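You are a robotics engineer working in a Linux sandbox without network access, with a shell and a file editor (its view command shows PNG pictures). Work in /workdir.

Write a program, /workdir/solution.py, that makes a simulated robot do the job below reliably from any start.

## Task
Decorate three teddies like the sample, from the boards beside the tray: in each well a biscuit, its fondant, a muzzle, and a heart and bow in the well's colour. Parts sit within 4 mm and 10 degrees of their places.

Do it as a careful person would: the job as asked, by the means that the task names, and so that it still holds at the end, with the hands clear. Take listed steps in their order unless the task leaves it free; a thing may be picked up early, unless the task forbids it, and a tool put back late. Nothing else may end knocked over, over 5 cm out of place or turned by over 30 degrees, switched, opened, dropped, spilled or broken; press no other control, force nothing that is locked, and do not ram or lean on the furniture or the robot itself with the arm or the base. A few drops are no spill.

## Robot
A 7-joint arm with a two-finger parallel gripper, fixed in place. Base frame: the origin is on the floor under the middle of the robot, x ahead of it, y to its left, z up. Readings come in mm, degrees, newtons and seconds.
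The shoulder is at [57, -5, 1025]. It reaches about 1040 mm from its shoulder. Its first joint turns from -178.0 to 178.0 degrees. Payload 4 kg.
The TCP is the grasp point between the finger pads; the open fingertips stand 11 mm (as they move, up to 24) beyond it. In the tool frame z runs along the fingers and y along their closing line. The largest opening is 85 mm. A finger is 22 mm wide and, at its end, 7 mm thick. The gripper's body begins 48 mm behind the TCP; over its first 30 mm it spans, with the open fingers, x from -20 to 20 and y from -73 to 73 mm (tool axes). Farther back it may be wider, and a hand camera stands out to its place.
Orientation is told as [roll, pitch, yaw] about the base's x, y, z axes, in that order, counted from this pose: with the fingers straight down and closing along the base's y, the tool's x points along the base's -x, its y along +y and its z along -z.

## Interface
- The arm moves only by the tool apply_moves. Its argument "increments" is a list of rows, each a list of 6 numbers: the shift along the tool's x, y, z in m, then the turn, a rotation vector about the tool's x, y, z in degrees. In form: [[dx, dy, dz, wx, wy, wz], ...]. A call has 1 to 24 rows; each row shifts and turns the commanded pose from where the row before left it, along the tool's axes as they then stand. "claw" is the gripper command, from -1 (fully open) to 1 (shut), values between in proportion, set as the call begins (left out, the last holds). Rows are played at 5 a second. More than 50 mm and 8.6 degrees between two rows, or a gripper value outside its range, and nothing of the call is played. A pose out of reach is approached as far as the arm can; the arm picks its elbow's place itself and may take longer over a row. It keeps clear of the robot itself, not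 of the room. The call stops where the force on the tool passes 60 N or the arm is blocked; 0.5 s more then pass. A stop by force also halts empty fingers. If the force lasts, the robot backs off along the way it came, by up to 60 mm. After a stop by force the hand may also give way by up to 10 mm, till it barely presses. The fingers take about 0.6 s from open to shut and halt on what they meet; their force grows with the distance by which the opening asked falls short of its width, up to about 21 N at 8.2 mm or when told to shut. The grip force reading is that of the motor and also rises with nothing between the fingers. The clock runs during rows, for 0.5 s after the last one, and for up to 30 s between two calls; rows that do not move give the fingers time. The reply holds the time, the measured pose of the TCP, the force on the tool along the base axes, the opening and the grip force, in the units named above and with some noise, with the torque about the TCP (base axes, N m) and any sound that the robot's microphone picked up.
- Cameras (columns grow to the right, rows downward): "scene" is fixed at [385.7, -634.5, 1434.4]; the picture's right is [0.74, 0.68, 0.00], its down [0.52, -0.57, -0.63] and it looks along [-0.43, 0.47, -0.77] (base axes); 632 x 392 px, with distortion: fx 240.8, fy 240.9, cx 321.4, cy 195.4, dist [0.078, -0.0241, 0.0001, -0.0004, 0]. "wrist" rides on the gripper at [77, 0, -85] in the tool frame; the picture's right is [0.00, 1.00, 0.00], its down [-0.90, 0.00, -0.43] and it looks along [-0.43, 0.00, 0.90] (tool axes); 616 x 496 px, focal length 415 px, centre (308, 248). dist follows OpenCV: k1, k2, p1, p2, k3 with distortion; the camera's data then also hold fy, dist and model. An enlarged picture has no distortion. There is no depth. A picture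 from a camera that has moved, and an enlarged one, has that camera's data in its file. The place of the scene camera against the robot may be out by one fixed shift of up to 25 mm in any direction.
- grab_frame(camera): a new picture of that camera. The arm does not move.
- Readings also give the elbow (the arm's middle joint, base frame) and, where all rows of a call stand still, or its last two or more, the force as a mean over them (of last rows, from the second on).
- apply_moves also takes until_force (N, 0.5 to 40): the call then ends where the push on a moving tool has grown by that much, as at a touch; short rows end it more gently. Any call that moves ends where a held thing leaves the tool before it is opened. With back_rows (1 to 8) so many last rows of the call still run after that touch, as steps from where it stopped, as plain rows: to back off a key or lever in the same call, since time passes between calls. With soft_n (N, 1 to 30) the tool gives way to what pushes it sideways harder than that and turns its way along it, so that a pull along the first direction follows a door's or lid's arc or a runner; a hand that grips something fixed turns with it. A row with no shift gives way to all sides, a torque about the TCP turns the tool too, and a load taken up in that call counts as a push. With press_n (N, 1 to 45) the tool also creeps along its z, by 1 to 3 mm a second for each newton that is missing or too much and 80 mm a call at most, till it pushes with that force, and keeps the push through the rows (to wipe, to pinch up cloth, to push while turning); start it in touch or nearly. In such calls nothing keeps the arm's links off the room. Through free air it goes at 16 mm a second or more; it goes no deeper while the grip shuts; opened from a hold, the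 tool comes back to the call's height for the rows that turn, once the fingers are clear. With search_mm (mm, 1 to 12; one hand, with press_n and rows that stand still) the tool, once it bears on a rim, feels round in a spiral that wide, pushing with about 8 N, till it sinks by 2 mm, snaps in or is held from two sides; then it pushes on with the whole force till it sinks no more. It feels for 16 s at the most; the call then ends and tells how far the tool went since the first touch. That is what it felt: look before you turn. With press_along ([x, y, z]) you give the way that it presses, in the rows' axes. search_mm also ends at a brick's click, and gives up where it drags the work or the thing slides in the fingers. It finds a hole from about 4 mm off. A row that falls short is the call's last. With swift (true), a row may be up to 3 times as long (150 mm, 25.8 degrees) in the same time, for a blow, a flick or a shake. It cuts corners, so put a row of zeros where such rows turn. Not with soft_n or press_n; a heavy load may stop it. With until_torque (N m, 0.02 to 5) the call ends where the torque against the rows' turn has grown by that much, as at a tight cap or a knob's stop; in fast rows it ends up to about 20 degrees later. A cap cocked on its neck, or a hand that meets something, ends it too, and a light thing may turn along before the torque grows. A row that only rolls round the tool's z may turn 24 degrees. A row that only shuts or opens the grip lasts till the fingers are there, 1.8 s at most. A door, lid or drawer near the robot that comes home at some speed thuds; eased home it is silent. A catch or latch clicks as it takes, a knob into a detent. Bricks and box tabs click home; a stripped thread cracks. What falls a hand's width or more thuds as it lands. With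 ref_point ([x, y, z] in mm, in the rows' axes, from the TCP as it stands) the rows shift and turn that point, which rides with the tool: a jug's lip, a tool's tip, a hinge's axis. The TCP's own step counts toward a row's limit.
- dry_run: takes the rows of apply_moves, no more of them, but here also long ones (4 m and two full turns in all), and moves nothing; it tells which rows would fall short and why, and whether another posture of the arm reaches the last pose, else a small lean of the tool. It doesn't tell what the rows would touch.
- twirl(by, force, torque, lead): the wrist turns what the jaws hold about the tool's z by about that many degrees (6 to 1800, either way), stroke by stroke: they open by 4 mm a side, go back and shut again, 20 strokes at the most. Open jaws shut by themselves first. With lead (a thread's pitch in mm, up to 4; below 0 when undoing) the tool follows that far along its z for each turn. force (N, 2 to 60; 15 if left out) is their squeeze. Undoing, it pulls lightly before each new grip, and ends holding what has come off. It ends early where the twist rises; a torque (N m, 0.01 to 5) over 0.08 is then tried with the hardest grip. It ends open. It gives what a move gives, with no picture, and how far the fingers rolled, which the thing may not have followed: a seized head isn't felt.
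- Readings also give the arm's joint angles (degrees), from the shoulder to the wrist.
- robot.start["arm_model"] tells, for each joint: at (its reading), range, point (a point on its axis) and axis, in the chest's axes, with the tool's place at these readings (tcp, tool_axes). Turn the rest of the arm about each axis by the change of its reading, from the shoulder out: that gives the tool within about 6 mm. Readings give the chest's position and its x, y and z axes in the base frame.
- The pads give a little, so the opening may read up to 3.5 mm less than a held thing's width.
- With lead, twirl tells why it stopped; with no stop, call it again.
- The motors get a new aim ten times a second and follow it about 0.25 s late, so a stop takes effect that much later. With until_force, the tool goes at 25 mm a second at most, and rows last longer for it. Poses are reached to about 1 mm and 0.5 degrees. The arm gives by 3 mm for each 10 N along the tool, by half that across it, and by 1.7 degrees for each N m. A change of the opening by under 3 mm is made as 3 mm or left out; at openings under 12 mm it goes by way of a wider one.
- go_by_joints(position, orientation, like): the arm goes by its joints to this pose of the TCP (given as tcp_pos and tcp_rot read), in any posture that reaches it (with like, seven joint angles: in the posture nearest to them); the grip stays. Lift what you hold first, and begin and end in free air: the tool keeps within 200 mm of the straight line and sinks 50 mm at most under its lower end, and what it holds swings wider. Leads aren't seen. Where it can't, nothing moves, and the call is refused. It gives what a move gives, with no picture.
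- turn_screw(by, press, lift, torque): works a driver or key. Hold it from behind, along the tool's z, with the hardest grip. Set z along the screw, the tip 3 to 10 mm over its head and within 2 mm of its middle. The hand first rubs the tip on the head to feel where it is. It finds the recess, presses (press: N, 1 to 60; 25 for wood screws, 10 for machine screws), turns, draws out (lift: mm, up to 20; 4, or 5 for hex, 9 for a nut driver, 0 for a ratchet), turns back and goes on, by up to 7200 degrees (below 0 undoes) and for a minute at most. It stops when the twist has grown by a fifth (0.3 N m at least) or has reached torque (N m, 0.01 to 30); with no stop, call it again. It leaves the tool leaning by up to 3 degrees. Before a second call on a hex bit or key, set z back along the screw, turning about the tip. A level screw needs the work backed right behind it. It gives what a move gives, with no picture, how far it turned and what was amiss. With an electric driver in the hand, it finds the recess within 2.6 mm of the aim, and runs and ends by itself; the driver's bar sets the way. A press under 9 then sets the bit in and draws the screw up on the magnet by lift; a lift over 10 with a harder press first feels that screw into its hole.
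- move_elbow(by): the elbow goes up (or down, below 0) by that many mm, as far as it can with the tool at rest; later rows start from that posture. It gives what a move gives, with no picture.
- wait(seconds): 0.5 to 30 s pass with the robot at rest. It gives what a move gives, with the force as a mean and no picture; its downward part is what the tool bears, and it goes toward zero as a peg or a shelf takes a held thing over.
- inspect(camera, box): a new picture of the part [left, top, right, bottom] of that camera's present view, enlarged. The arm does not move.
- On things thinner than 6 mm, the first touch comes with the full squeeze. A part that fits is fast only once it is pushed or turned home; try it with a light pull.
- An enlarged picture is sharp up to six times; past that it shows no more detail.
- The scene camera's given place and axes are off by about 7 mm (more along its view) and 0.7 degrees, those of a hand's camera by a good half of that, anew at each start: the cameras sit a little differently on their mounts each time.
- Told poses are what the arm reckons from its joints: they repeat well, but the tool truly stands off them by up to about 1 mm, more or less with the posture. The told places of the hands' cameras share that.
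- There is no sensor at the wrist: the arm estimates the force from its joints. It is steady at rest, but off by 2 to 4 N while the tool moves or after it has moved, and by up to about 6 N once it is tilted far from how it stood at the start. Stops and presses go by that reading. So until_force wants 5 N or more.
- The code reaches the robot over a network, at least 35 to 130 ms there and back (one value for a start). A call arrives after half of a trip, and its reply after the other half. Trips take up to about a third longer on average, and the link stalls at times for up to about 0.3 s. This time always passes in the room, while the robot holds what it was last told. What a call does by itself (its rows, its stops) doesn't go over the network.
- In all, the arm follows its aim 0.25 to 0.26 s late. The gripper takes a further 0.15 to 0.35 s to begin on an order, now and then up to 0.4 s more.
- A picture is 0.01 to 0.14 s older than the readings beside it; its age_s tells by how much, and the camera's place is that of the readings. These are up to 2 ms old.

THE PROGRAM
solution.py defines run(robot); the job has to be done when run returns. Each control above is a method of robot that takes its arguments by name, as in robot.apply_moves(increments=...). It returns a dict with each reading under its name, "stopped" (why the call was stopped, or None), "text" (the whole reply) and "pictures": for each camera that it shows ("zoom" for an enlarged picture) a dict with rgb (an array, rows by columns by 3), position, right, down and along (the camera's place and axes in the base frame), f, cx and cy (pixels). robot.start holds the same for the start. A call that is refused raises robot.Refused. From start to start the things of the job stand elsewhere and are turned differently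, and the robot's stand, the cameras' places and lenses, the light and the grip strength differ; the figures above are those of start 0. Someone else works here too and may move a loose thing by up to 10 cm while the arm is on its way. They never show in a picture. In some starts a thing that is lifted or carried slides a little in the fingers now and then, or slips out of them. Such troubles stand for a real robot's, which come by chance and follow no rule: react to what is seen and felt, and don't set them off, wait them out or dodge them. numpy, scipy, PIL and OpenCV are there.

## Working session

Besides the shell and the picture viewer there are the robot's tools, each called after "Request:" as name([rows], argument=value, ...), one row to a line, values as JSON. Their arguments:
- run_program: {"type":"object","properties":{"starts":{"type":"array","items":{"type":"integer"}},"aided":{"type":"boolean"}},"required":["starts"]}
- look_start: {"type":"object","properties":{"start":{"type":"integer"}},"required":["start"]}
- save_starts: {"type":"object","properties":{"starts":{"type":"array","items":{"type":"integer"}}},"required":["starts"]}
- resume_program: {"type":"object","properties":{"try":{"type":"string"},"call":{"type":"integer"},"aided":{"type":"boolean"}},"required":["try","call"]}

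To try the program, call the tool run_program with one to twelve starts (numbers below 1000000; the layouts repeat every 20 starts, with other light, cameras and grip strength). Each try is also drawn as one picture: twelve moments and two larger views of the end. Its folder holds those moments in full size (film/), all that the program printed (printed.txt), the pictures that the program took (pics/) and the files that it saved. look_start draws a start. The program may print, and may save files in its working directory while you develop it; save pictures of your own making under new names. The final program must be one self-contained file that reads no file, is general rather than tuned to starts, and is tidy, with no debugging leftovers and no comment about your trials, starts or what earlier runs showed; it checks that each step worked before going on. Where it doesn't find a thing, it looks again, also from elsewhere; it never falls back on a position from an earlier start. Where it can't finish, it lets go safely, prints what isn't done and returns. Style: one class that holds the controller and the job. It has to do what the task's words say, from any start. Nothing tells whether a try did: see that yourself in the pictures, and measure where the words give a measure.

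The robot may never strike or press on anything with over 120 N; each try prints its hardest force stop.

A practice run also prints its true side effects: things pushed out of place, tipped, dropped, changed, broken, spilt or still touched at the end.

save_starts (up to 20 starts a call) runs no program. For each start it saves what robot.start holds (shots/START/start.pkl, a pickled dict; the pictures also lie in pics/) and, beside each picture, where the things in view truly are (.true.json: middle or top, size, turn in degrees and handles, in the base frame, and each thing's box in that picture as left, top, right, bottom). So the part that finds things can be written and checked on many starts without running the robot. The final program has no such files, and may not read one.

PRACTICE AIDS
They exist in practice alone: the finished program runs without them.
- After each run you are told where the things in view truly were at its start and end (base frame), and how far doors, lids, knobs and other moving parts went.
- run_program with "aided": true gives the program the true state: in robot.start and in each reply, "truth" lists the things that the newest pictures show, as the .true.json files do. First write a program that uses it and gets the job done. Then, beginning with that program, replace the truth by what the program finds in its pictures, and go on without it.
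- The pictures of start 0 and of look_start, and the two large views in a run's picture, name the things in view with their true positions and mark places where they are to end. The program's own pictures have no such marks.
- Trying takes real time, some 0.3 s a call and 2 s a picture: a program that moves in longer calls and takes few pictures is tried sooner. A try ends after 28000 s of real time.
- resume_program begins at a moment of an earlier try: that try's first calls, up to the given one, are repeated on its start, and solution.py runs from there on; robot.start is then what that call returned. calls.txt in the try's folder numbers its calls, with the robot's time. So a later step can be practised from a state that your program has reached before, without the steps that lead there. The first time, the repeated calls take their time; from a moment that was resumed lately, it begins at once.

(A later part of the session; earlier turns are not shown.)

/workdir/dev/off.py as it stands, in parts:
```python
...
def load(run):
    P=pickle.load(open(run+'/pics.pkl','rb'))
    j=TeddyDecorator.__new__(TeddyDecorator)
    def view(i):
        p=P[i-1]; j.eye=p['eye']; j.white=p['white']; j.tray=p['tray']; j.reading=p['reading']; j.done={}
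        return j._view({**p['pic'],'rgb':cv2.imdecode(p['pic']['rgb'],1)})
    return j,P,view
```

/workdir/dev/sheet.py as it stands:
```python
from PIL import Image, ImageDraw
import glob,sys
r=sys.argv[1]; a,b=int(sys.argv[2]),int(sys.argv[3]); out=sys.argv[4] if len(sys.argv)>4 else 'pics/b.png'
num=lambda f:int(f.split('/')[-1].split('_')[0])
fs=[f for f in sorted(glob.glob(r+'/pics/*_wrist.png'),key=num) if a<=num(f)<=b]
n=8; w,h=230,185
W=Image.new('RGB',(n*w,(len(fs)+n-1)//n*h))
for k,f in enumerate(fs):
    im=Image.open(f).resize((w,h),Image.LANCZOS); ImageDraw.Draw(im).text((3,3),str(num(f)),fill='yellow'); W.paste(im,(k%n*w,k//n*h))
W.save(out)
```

View /workdir/pics/a.png

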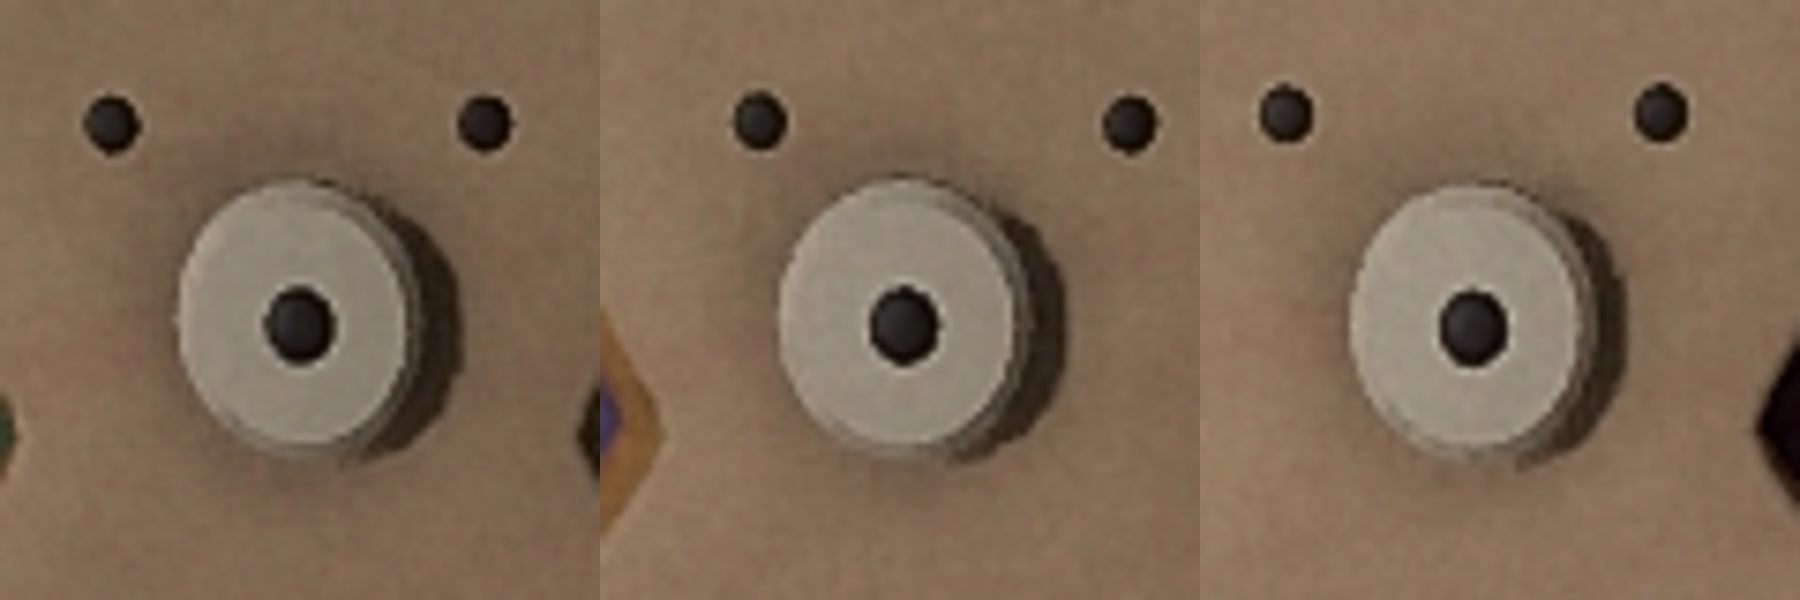

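View /workdir/pics/b315a.png

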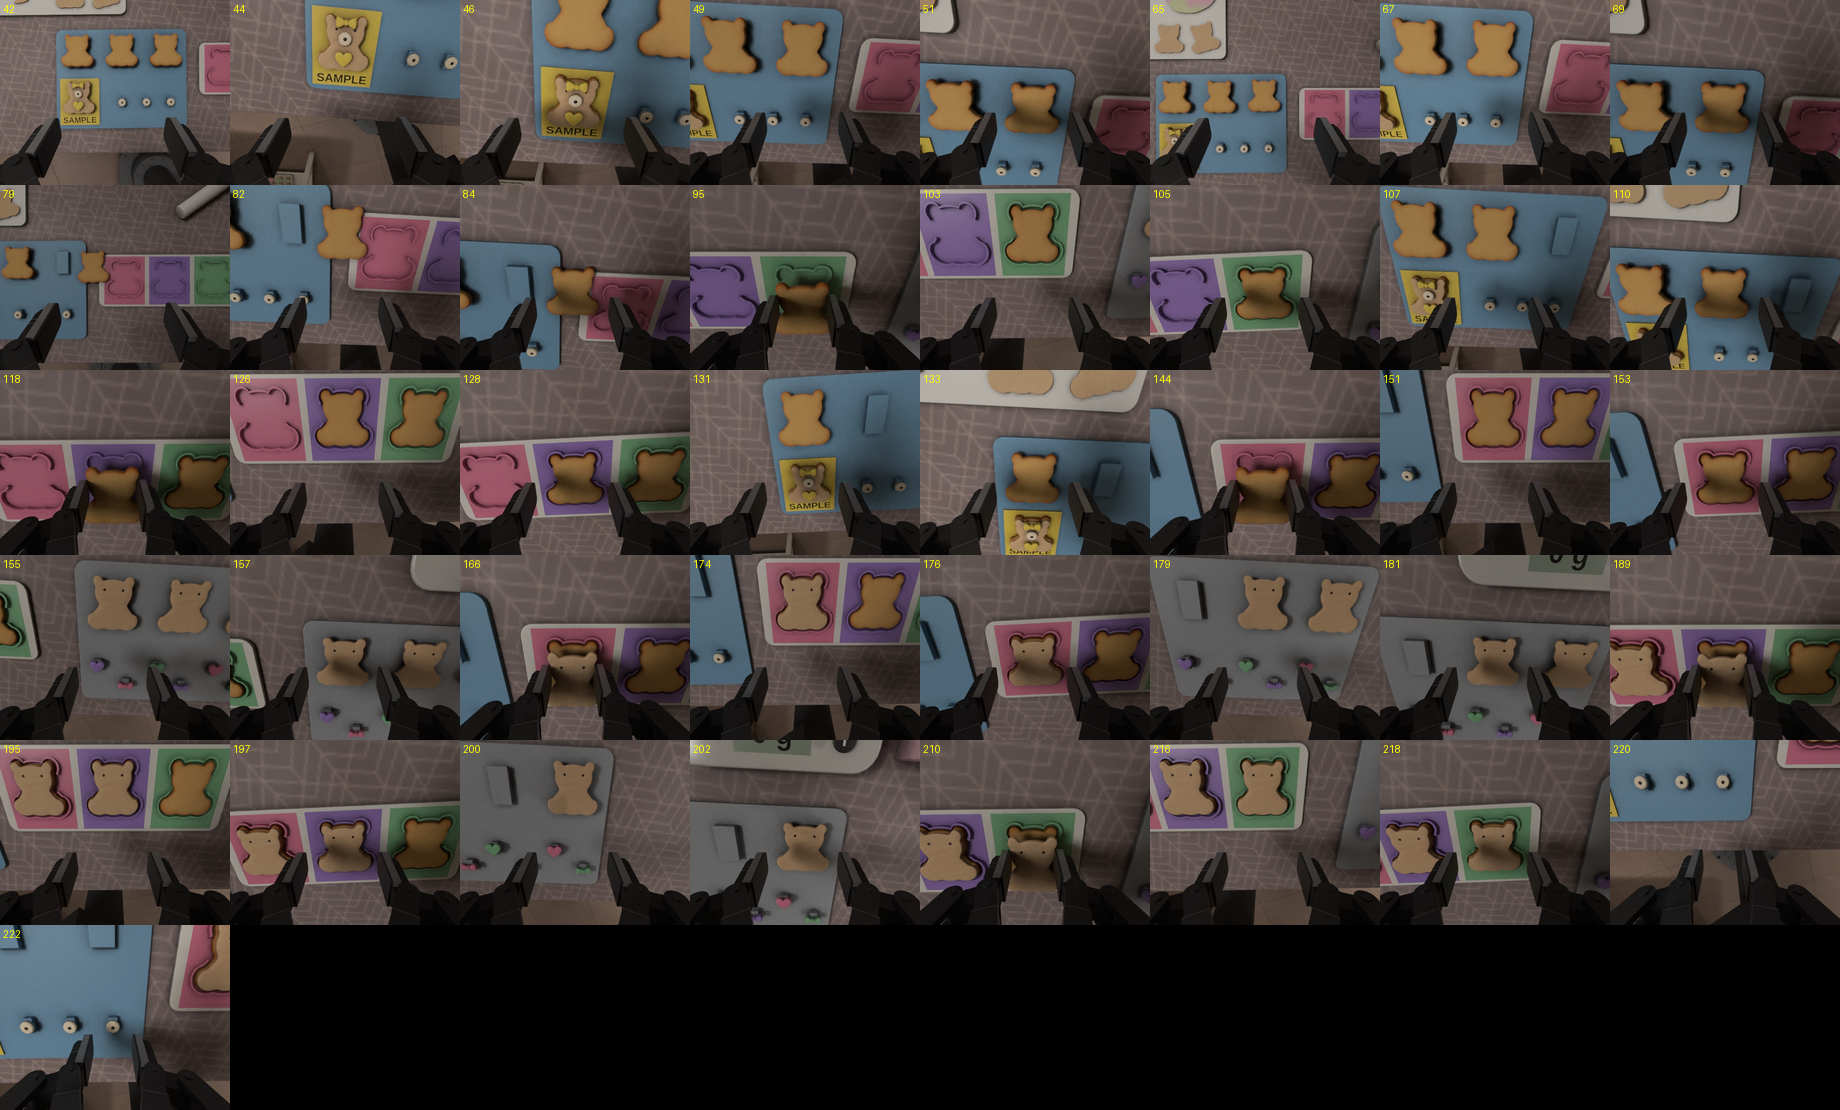

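View /workdir/pics/b315b.png

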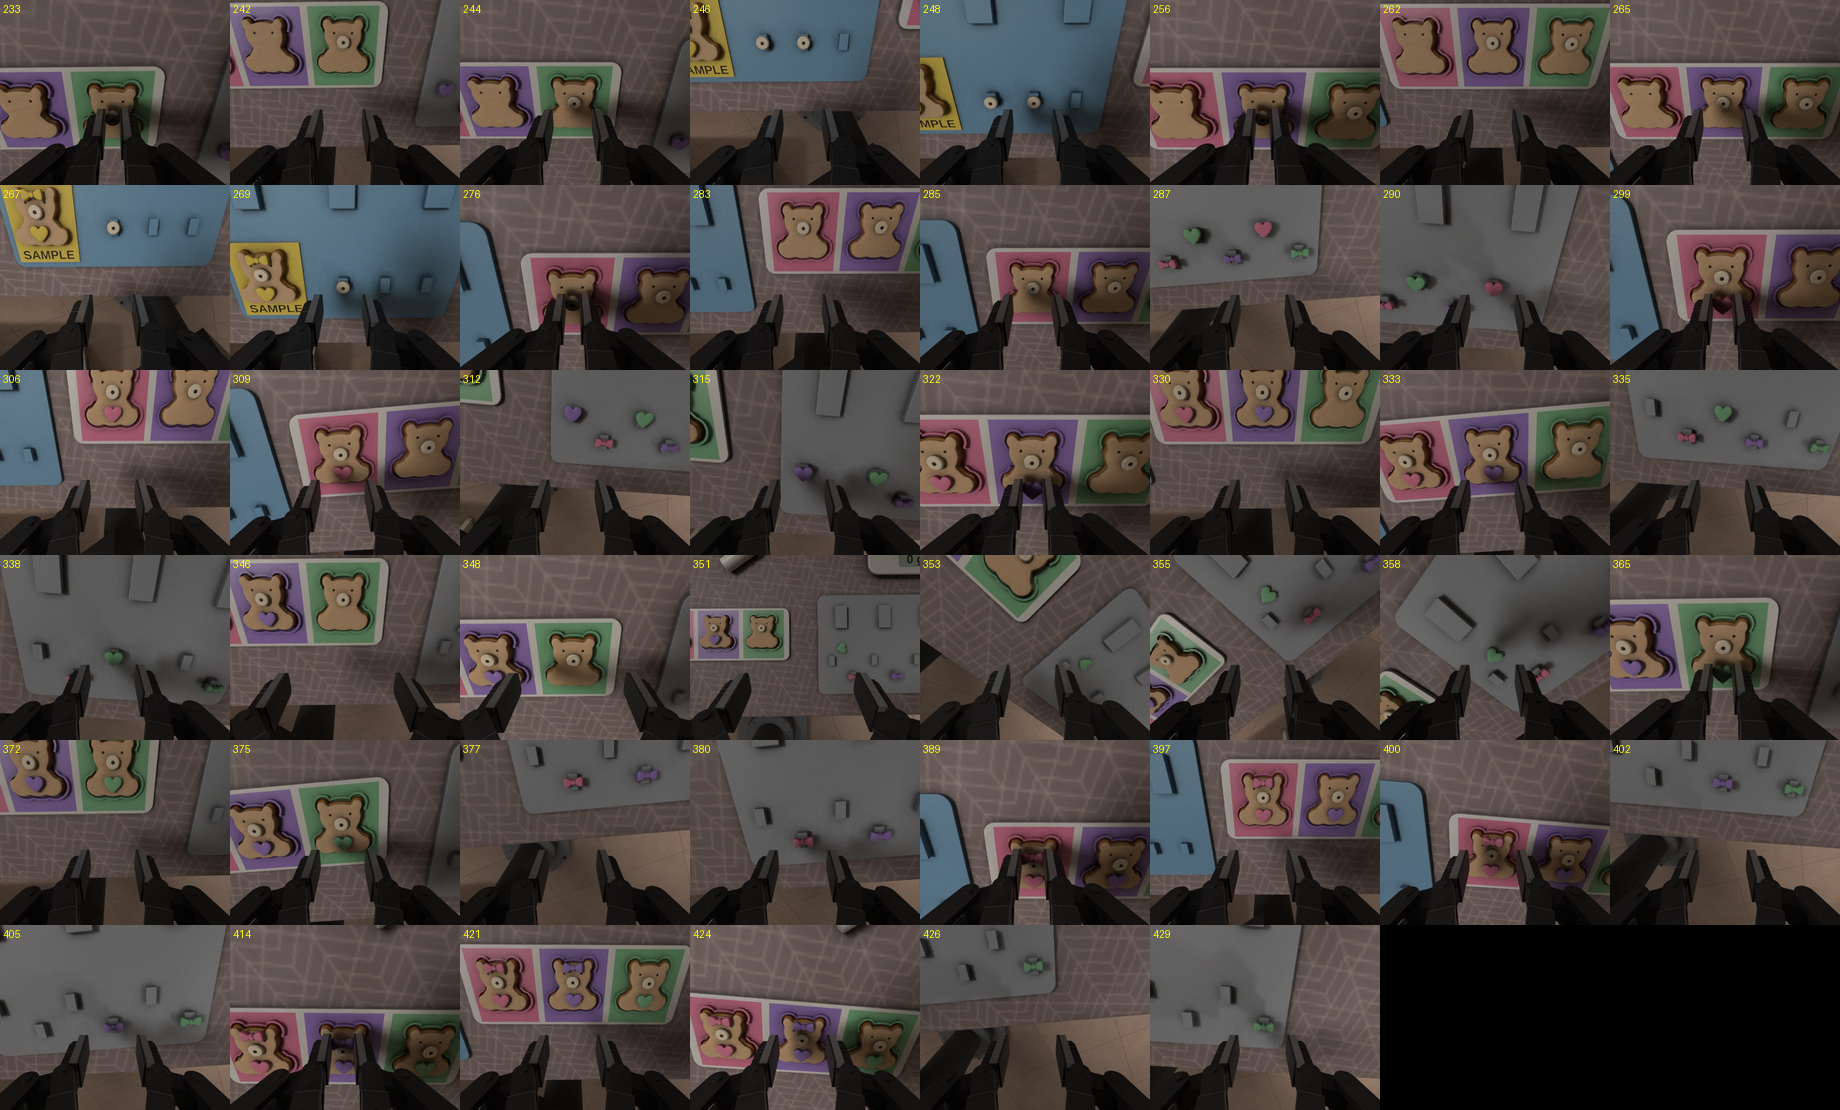

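```bash
cd /workdir && python - <<'EOF'
import json,glob
S=set()
for f in glob.glob('shots/*/pics/*.true.json'):
    for t in json.load(open(f))['things']:
        if 'muzzle' in t['name']: S.add(tuple(t['size']))
print(S)
import cv2,numpy as np
r='runs/046_start317/pics/'
for n in (229,253,273):
    f=glob.glob(r+'*%d_wrist.png'%n)[0]; c=json.load(open(f.replace('.png','.json')))
    im=cv2.imread(f).astype(np.float32)
    P=np.array(c['position']); A=np.array([c['right'],c['down'],c['along']])
    d=A.T@np.array([(304-c['cx'])/c['f'],(108-c['cy'])/c['f'],1]); o=P+d*(768-P[2])/d[2]
    t=np.arange(-12,12,0.05); X,Y=np.meshgrid(t,t)
    L=(np.dstack([X+o[0],Y+o[1],np.full_like(X,768)])-P)@A.T
    uv=(L[...,:2]/L[...,2:]*c['f']+(c['cx'],c['cy'])-.5).astype(np.float32)
    top=cv2.remap(im,uv,None,cv2.INTER_CUBIC)
    m=(cv2.GaussianBlur(top[...,0],(0,0),3)>105).astype(np.uint8)
    k=max(cv2.findContours(m,cv2.RETR_EXTERNAL,cv2.CHAIN_APPROX_NONE)[0],key=len)
    e=cv2.fitEllipse(k)
    m2=(cv2.GaussianBlur(top[...,1],(0,0),3)<90).astype(np.uint8)
    ks=[q for q in cv2.findContours(m2,cv2.RETR_LIST,cv2.CHAIN_APPROX_NONE)[0] if len(q)>50]
    e2=min((cv2.fitEllipse(q) for q in ks),key=lambda q:np.hypot(q[0][0]-e[0][0],q[0][1]-e[0][1]))
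    print(n,'face',np.round(np.array(e[1])*.05,2),round(e[2]),'nose',np.round(np.array(e2[1])*.05,2),round(e2[2]),'nose off',np.round((np.array(e2[0])-e[0])*.05,2))
EOF
python dev/sheet.py runs/046_start311 0 130 pics/b311.png; python dev/sheet.py runs/046_start314 30 440 pics/b314.png
```

```text
{(14.0, 14.0, 5.0)}
229 face [11.47 12.64] 157 nose [3.64 3.88] 139 nose off [ 0.12 -0.64]
253 face [11.98 12.75] 144 nose [3.62 3.87] 132 nose off [ 0.12 -0.64]
273 face [11.73 12.92] 136 nose [3.54 3.8 ] 130 nose off [ 0.11 -0.64]
```

View /workdir/pics/b311.png

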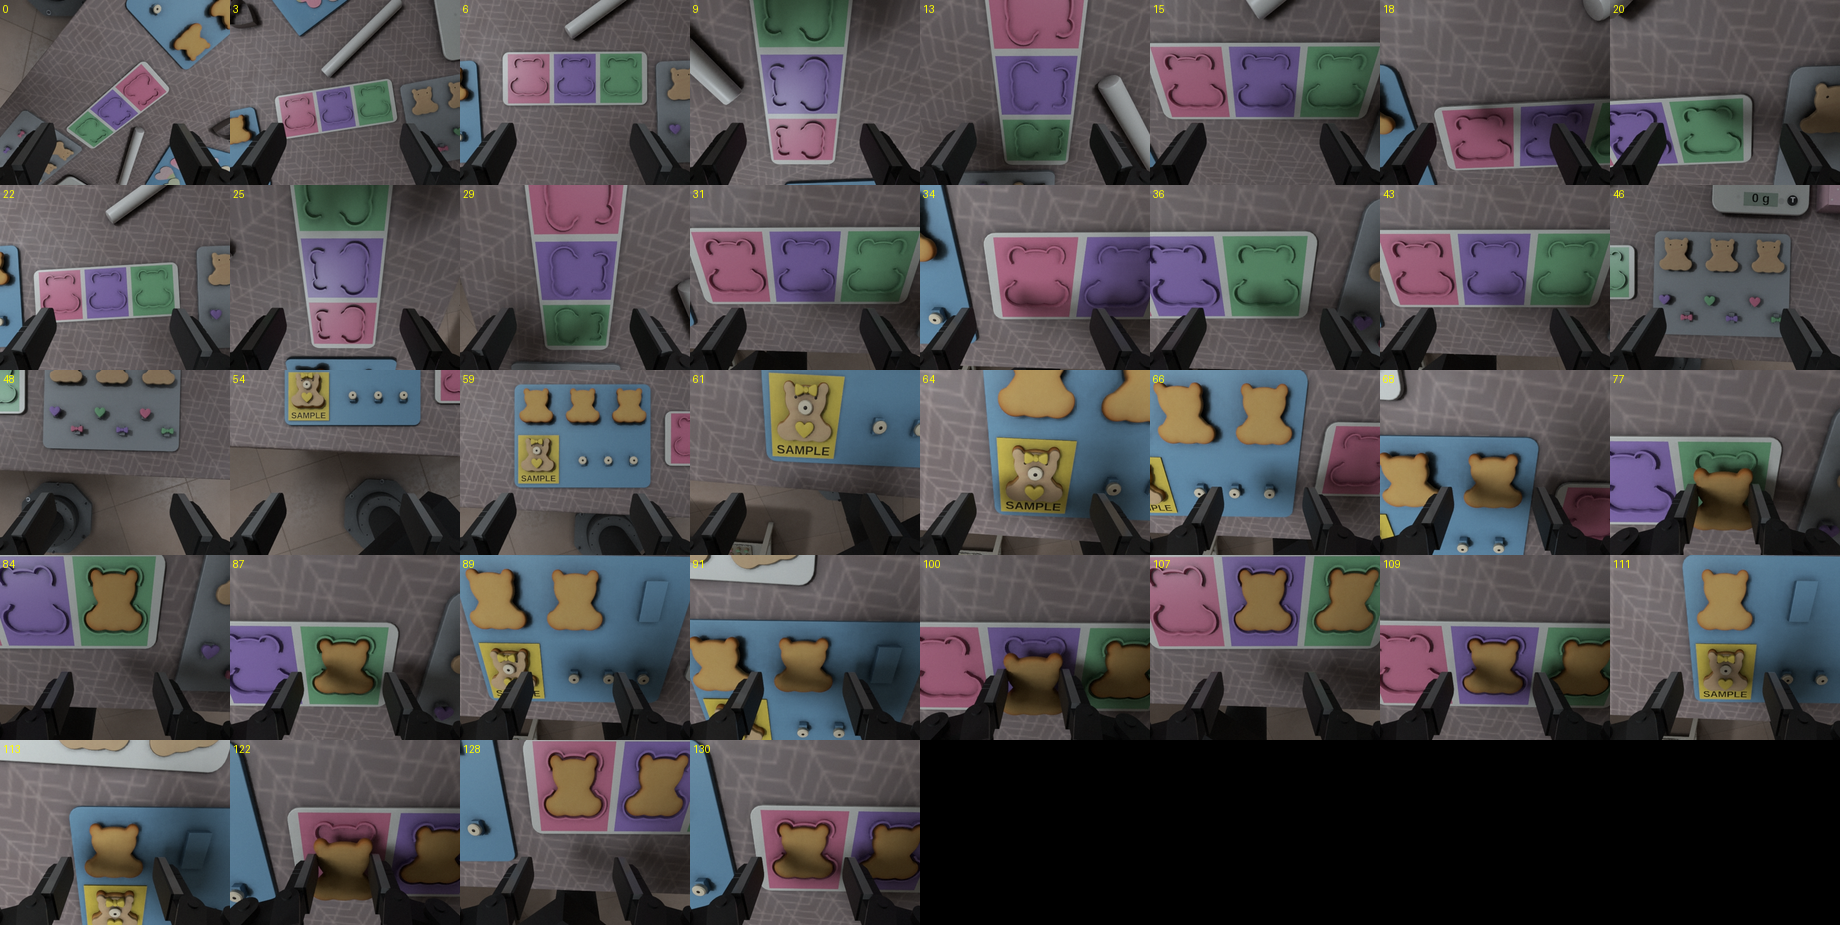

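View /workdir/pics/b314.png

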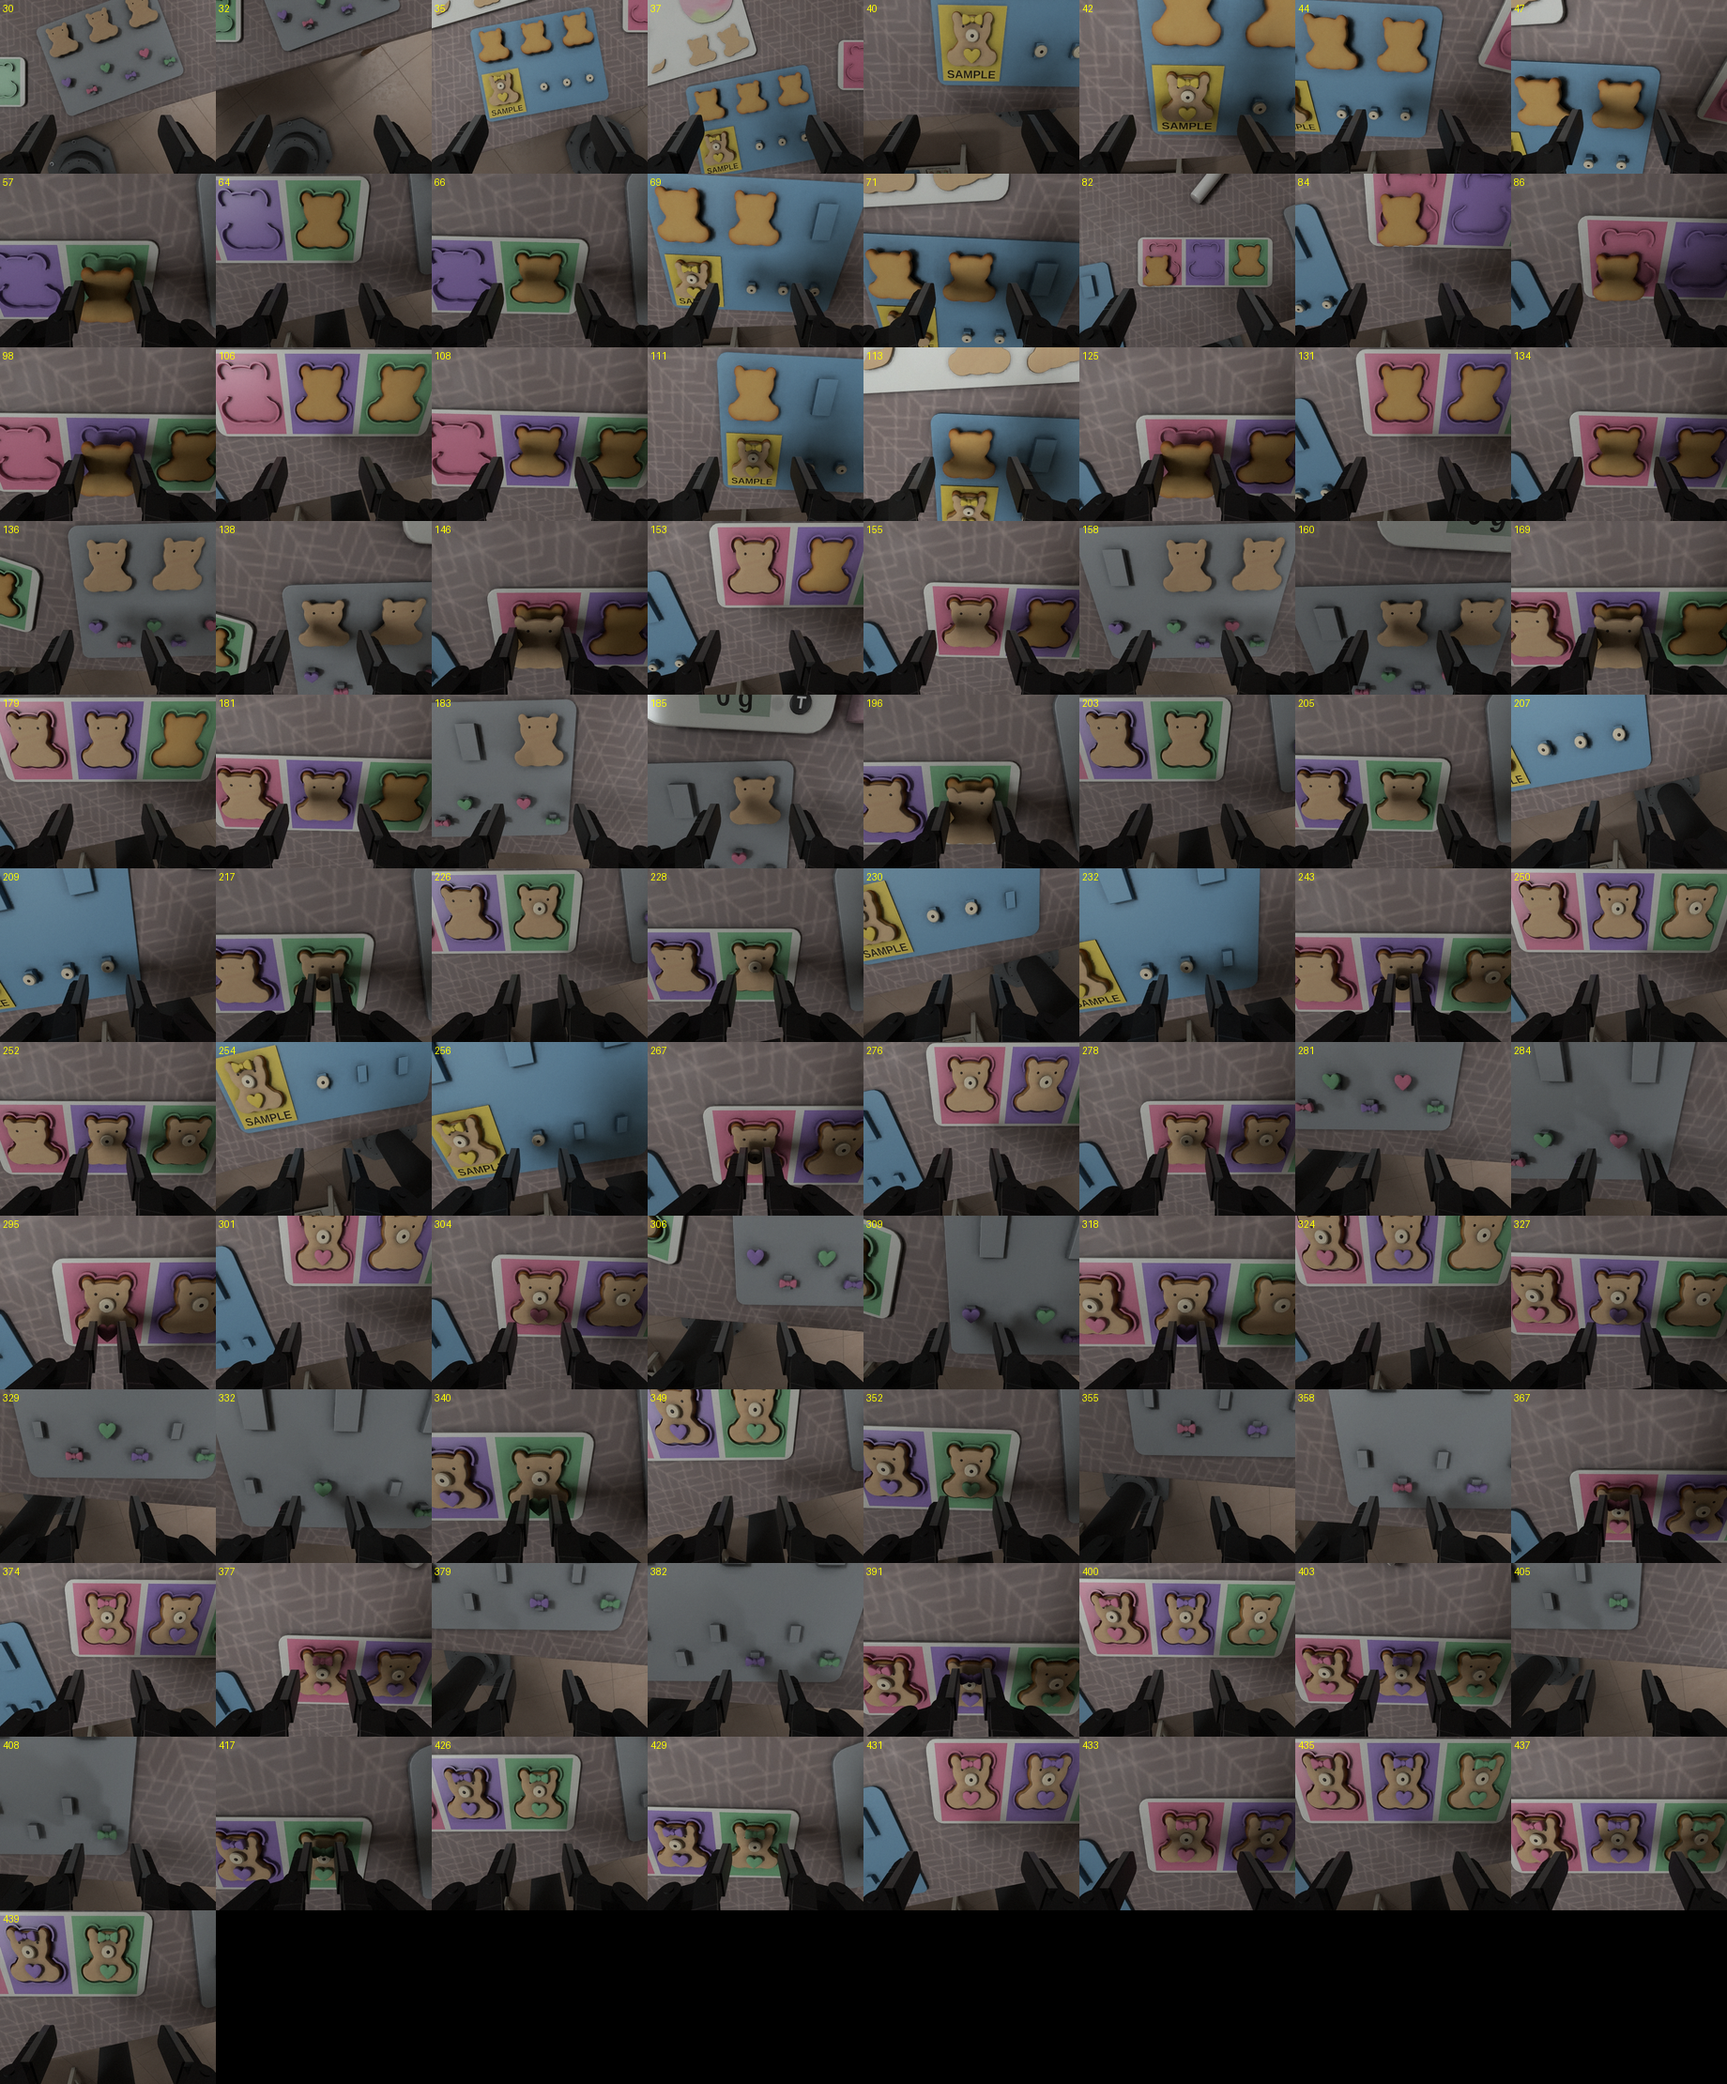

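```bash
cd /workdir && cat > dev/muz.py <<'EOF'
import json,glob,cv2,numpy as np,sys
def top(run,n,px,z,yaw):
    f=[g for g in glob.glob(run+'/pics/*_wrist.png') if int(g.split('/')[-1].split('_')[0])==n][0]; c=json.load(open(f.replace('.png','.json')))
    im=cv2.imread(f).astype(np.float32)
    P=np.array(c['position']); A=np.array([c['right'],c['down'],c['along']])
    d=A.T@np.array([(px[0]-c['cx'])/c['f'],(px[1]-c['cy'])/c['f'],1]); o=P+d*(z-P[2])/d[2]
    t=np.arange(-10,10,0.05); U,V=np.meshgrid(t,-t); a=np.radians(yaw)
    X=U*np.cos(a)-V*np.sin(a); Y=U*np.sin(a)+V*np.cos(a)
    L=(np.dstack([X+o[0],Y+o[1],np.full_like(X,z)])-P)@A.T
    uv=(L[...,:2]/L[...,2:]*c['f']+(c['cx'],c['cy'])-.5).astype(np.float32)
    T=np.clip(cv2.remap(im,uv,None,cv2.INTER_CUBIC)*1.4,0,255).astype(np.uint8)
    cv2.circle(T,(200,200),140,(0,255,255),1); cv2.putText(T,str(n),(5,20),0,0.6,(0,255,255))
    return T
r='runs/046_start317'
a=[top(r,196,(308,106),766,-48),top(r,234,(304,106),766,-48),top(r,257,(305,106),766,-48),top(r,213,(308,110),768,-48)]
b=[top(r,229,(304,108),768,-48),top(r,253,(302,108),768,-48),top(r,273,(304,108),768,-48),top(r,40,(305,93),768,-48)]
cv2.imwrite('pics/a.png',np.vstack([np.hstack(a),np.hstack(b)]))
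EOF
python dev/muz.py
```

```text
(no output)
```

View /workdir/pics/a.png

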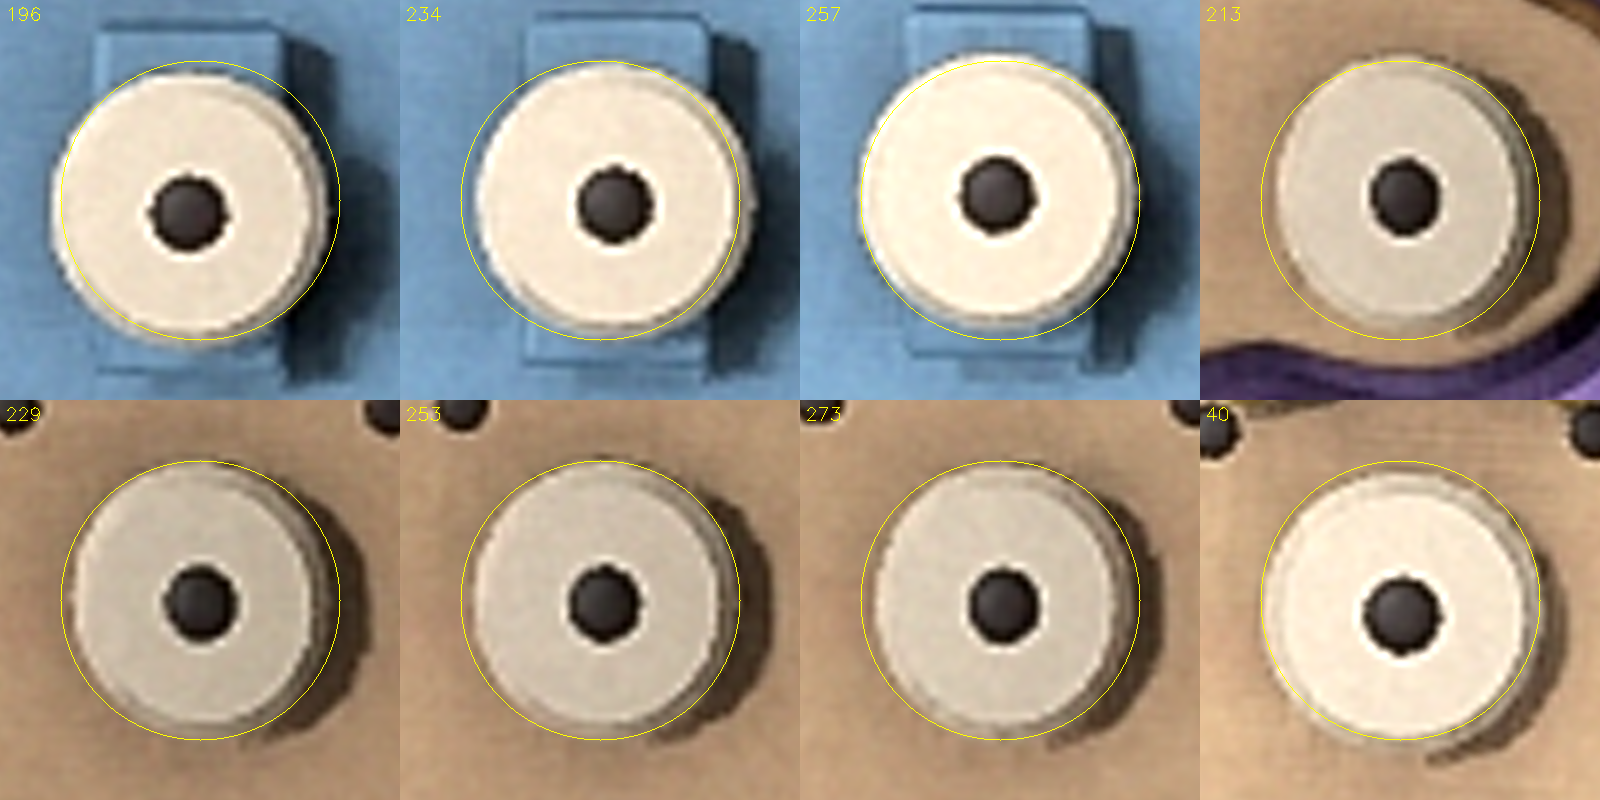

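```bash
cd /workdir && ls -t dev | head -80 | tr '\n' ' '; echo; ls runs | tr '\n' ' '; echo; ls *.md *.txt 2>/dev/null
```

```text
muz.py drop.py bridge.py ed.py fh5.py fh4.py fh3.py drop2.py x8.py fh2.py fh.py sheet.py endpics.py e2.txt e1.txt ends.py x7.py calm.py log.py nasty.py digest.py t12.py t11.py x6.py t10.py zm.py t9.py t8.py t7.py t6.py x5.py x4.py x3.py t1.py crop.py x2.py dent.py off.py x1.py show.py t5.py t4.py v2.py cal2.pkl t3.py t2.py v1.py cal.pkl explore8.py explore7.py base.py explore6.py explore5.py outl.pkl geo2.py x19.npy geo.py explore4.py explore3.py explore2.py mont.py explore1.py 
002_start1 003_start7 004_start7 005_start7 006_start7 007_start15 007_start19 008_start15 008_start19 009_start19 010_start7 011_start11 011_start15 011_start3 012_start0 012_start1 012_start10 012_start12 012_start2 012_start4 012_start5 012_start6 012_start8 012_start9 013_start5 014_start14 014_start2 014_start5 014_start9 015_start1 015_start3 015_start4 015_start5 015_start6 015_start7 015_start8 015_start9 016_start6 016_start7 016_start9 017_start13 017_start9 018_start100 018_start101 018_start102 018_start103 018_start104 018_start105 018_start106 018_start107 018_start108 018_start109 018_start110 018_start111 019_start107 020_start102 020_start105 021_start101 021_start110 022_start105 022_start107 022_start108 022_start112 023_start102 023_start105 023_start112 024_start102 024_start107 024_start113 025_start114 025_start115 025_start116 025_start117 025_start118 025_start119 026_start200 026_start201 027_start114 027_start117 027_start120 027_start121 027_start122 027_start123 028_start117 028_start122 028_start124 028_start125 029_start117 030_start117 031_start105 031_start107 031_start117 032_start117 032_start119 032_start121 032_start123 032_start7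 033_start117 033_start119 034_start117 034_start119 035_start117 035_start119 036_start117 036_start119 037_start126 037_start127 037_start128 037_start129 037_start130 037_start131 037_start132 037_start133 038_start117 038_start119 038_start7 039_start300 039_start301 039_start302 039_start303 039_start304 040_start305 040_start306 040_start307 040_start308 040_start309 041_start308 042_start117 042_start124 042_start308 043_start134 043_start135 043_start136 043_start137 043_start138 043_start139 044_start138 044_start140 044_start141 044_start142 045_start150 045_start151 045_start152 045_start153 046_start310 046_start311 046_start312 046_start313 046_start314 046_start315 046_start316 046_start317 046_start318 046_start319 
```

```bash
cd /workdir && for d in src_v1 src_v2 src_v3 src_v4 src_v5 src_v6; do echo == $d; grep -h -i -B2 -A1 '^SQUEEZE\|^SOFT_SQUEEZE' $d/*.py | head -12; done; grep -h 'grip ask' runs/04[0-5]_*/log.txt | awk '{for(i=1;i<=NF;i++) if($i=="ask"){a=$(i+1);w=$(i+3);F=$(i+5)}; n[a]++; W[a]+=w; FF[a]+=F} END{for(a in n) printf "ask %s n %d w %.1f F %.1f\n",a,n[a],W[a]/n[a],FF[a]/n[a]}' | sort -k2 -n
```

```text
== src_v1
== src_v2
# touch with an opening just under the width comes far harder and dents sugar.
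CLEARANCE = 8.0
SQUEEZE = 4.8
LEAST_OVERLAP = 1.5
== src_v3
# touch with an opening just under the width comes far harder and dents sugar.
CLEARANCE = 8.0
SQUEEZE = 4.8
LEAST_OVERLAP = 1.5
== src_v4
# touch with an opening just under the width comes far harder and dents sugar.
CLEARANCE = 8.0
SQUEEZE = 4.8
LEAST_OVERLAP = 1.0
== src_v5
# touch with an opening just under the width comes far harder and dents sugar.
CLEARANCE = 8.0
SQUEEZE = 4.8
LEAST_OVERLAP = 1.0
== src_v6
# distance on hard parts, and by a share of the width on fondant, which gives.
CLEARANCE = 8.0
SQUEEZE = 4.8
SOFT_SQUEEZE = 0.142
FINGER_HALF_WIDTH = 11.0
ask 5.4 n 6 w 8.2 F 18.7
ask 9.1 n 21 w 12.7 F 14.4
ask 9.2 n 6 w 12.8 F 13.7
ask 12.5 n 2 w 15.6 F 12.8
ask 13.0 n 4 w 16.1 F 11.3
ask 14.3 n 45 w 16.9 F 9.8
ask 16.4 n 25 w 18.8 F 10.6
ask 34.6 n 86 w 37.2 F 9.6
ask 37.6 n 56 w 41.9 F 18.1
ask 47.5 n 13 w 50.9 F 12.6
ask 49.8 n 23 w 52.1 F 10.5
ask 49.9 n 41 w 52.7 F 10.6
ask 55.1 n 1 w 58.7 F 13.1
ask 55.4 n 3 w 59.2 F 15.7
ask 60.3 n 2 w 62.3 F 8.3
ask 67.5 n 1 w 71.0 F 11.9
```

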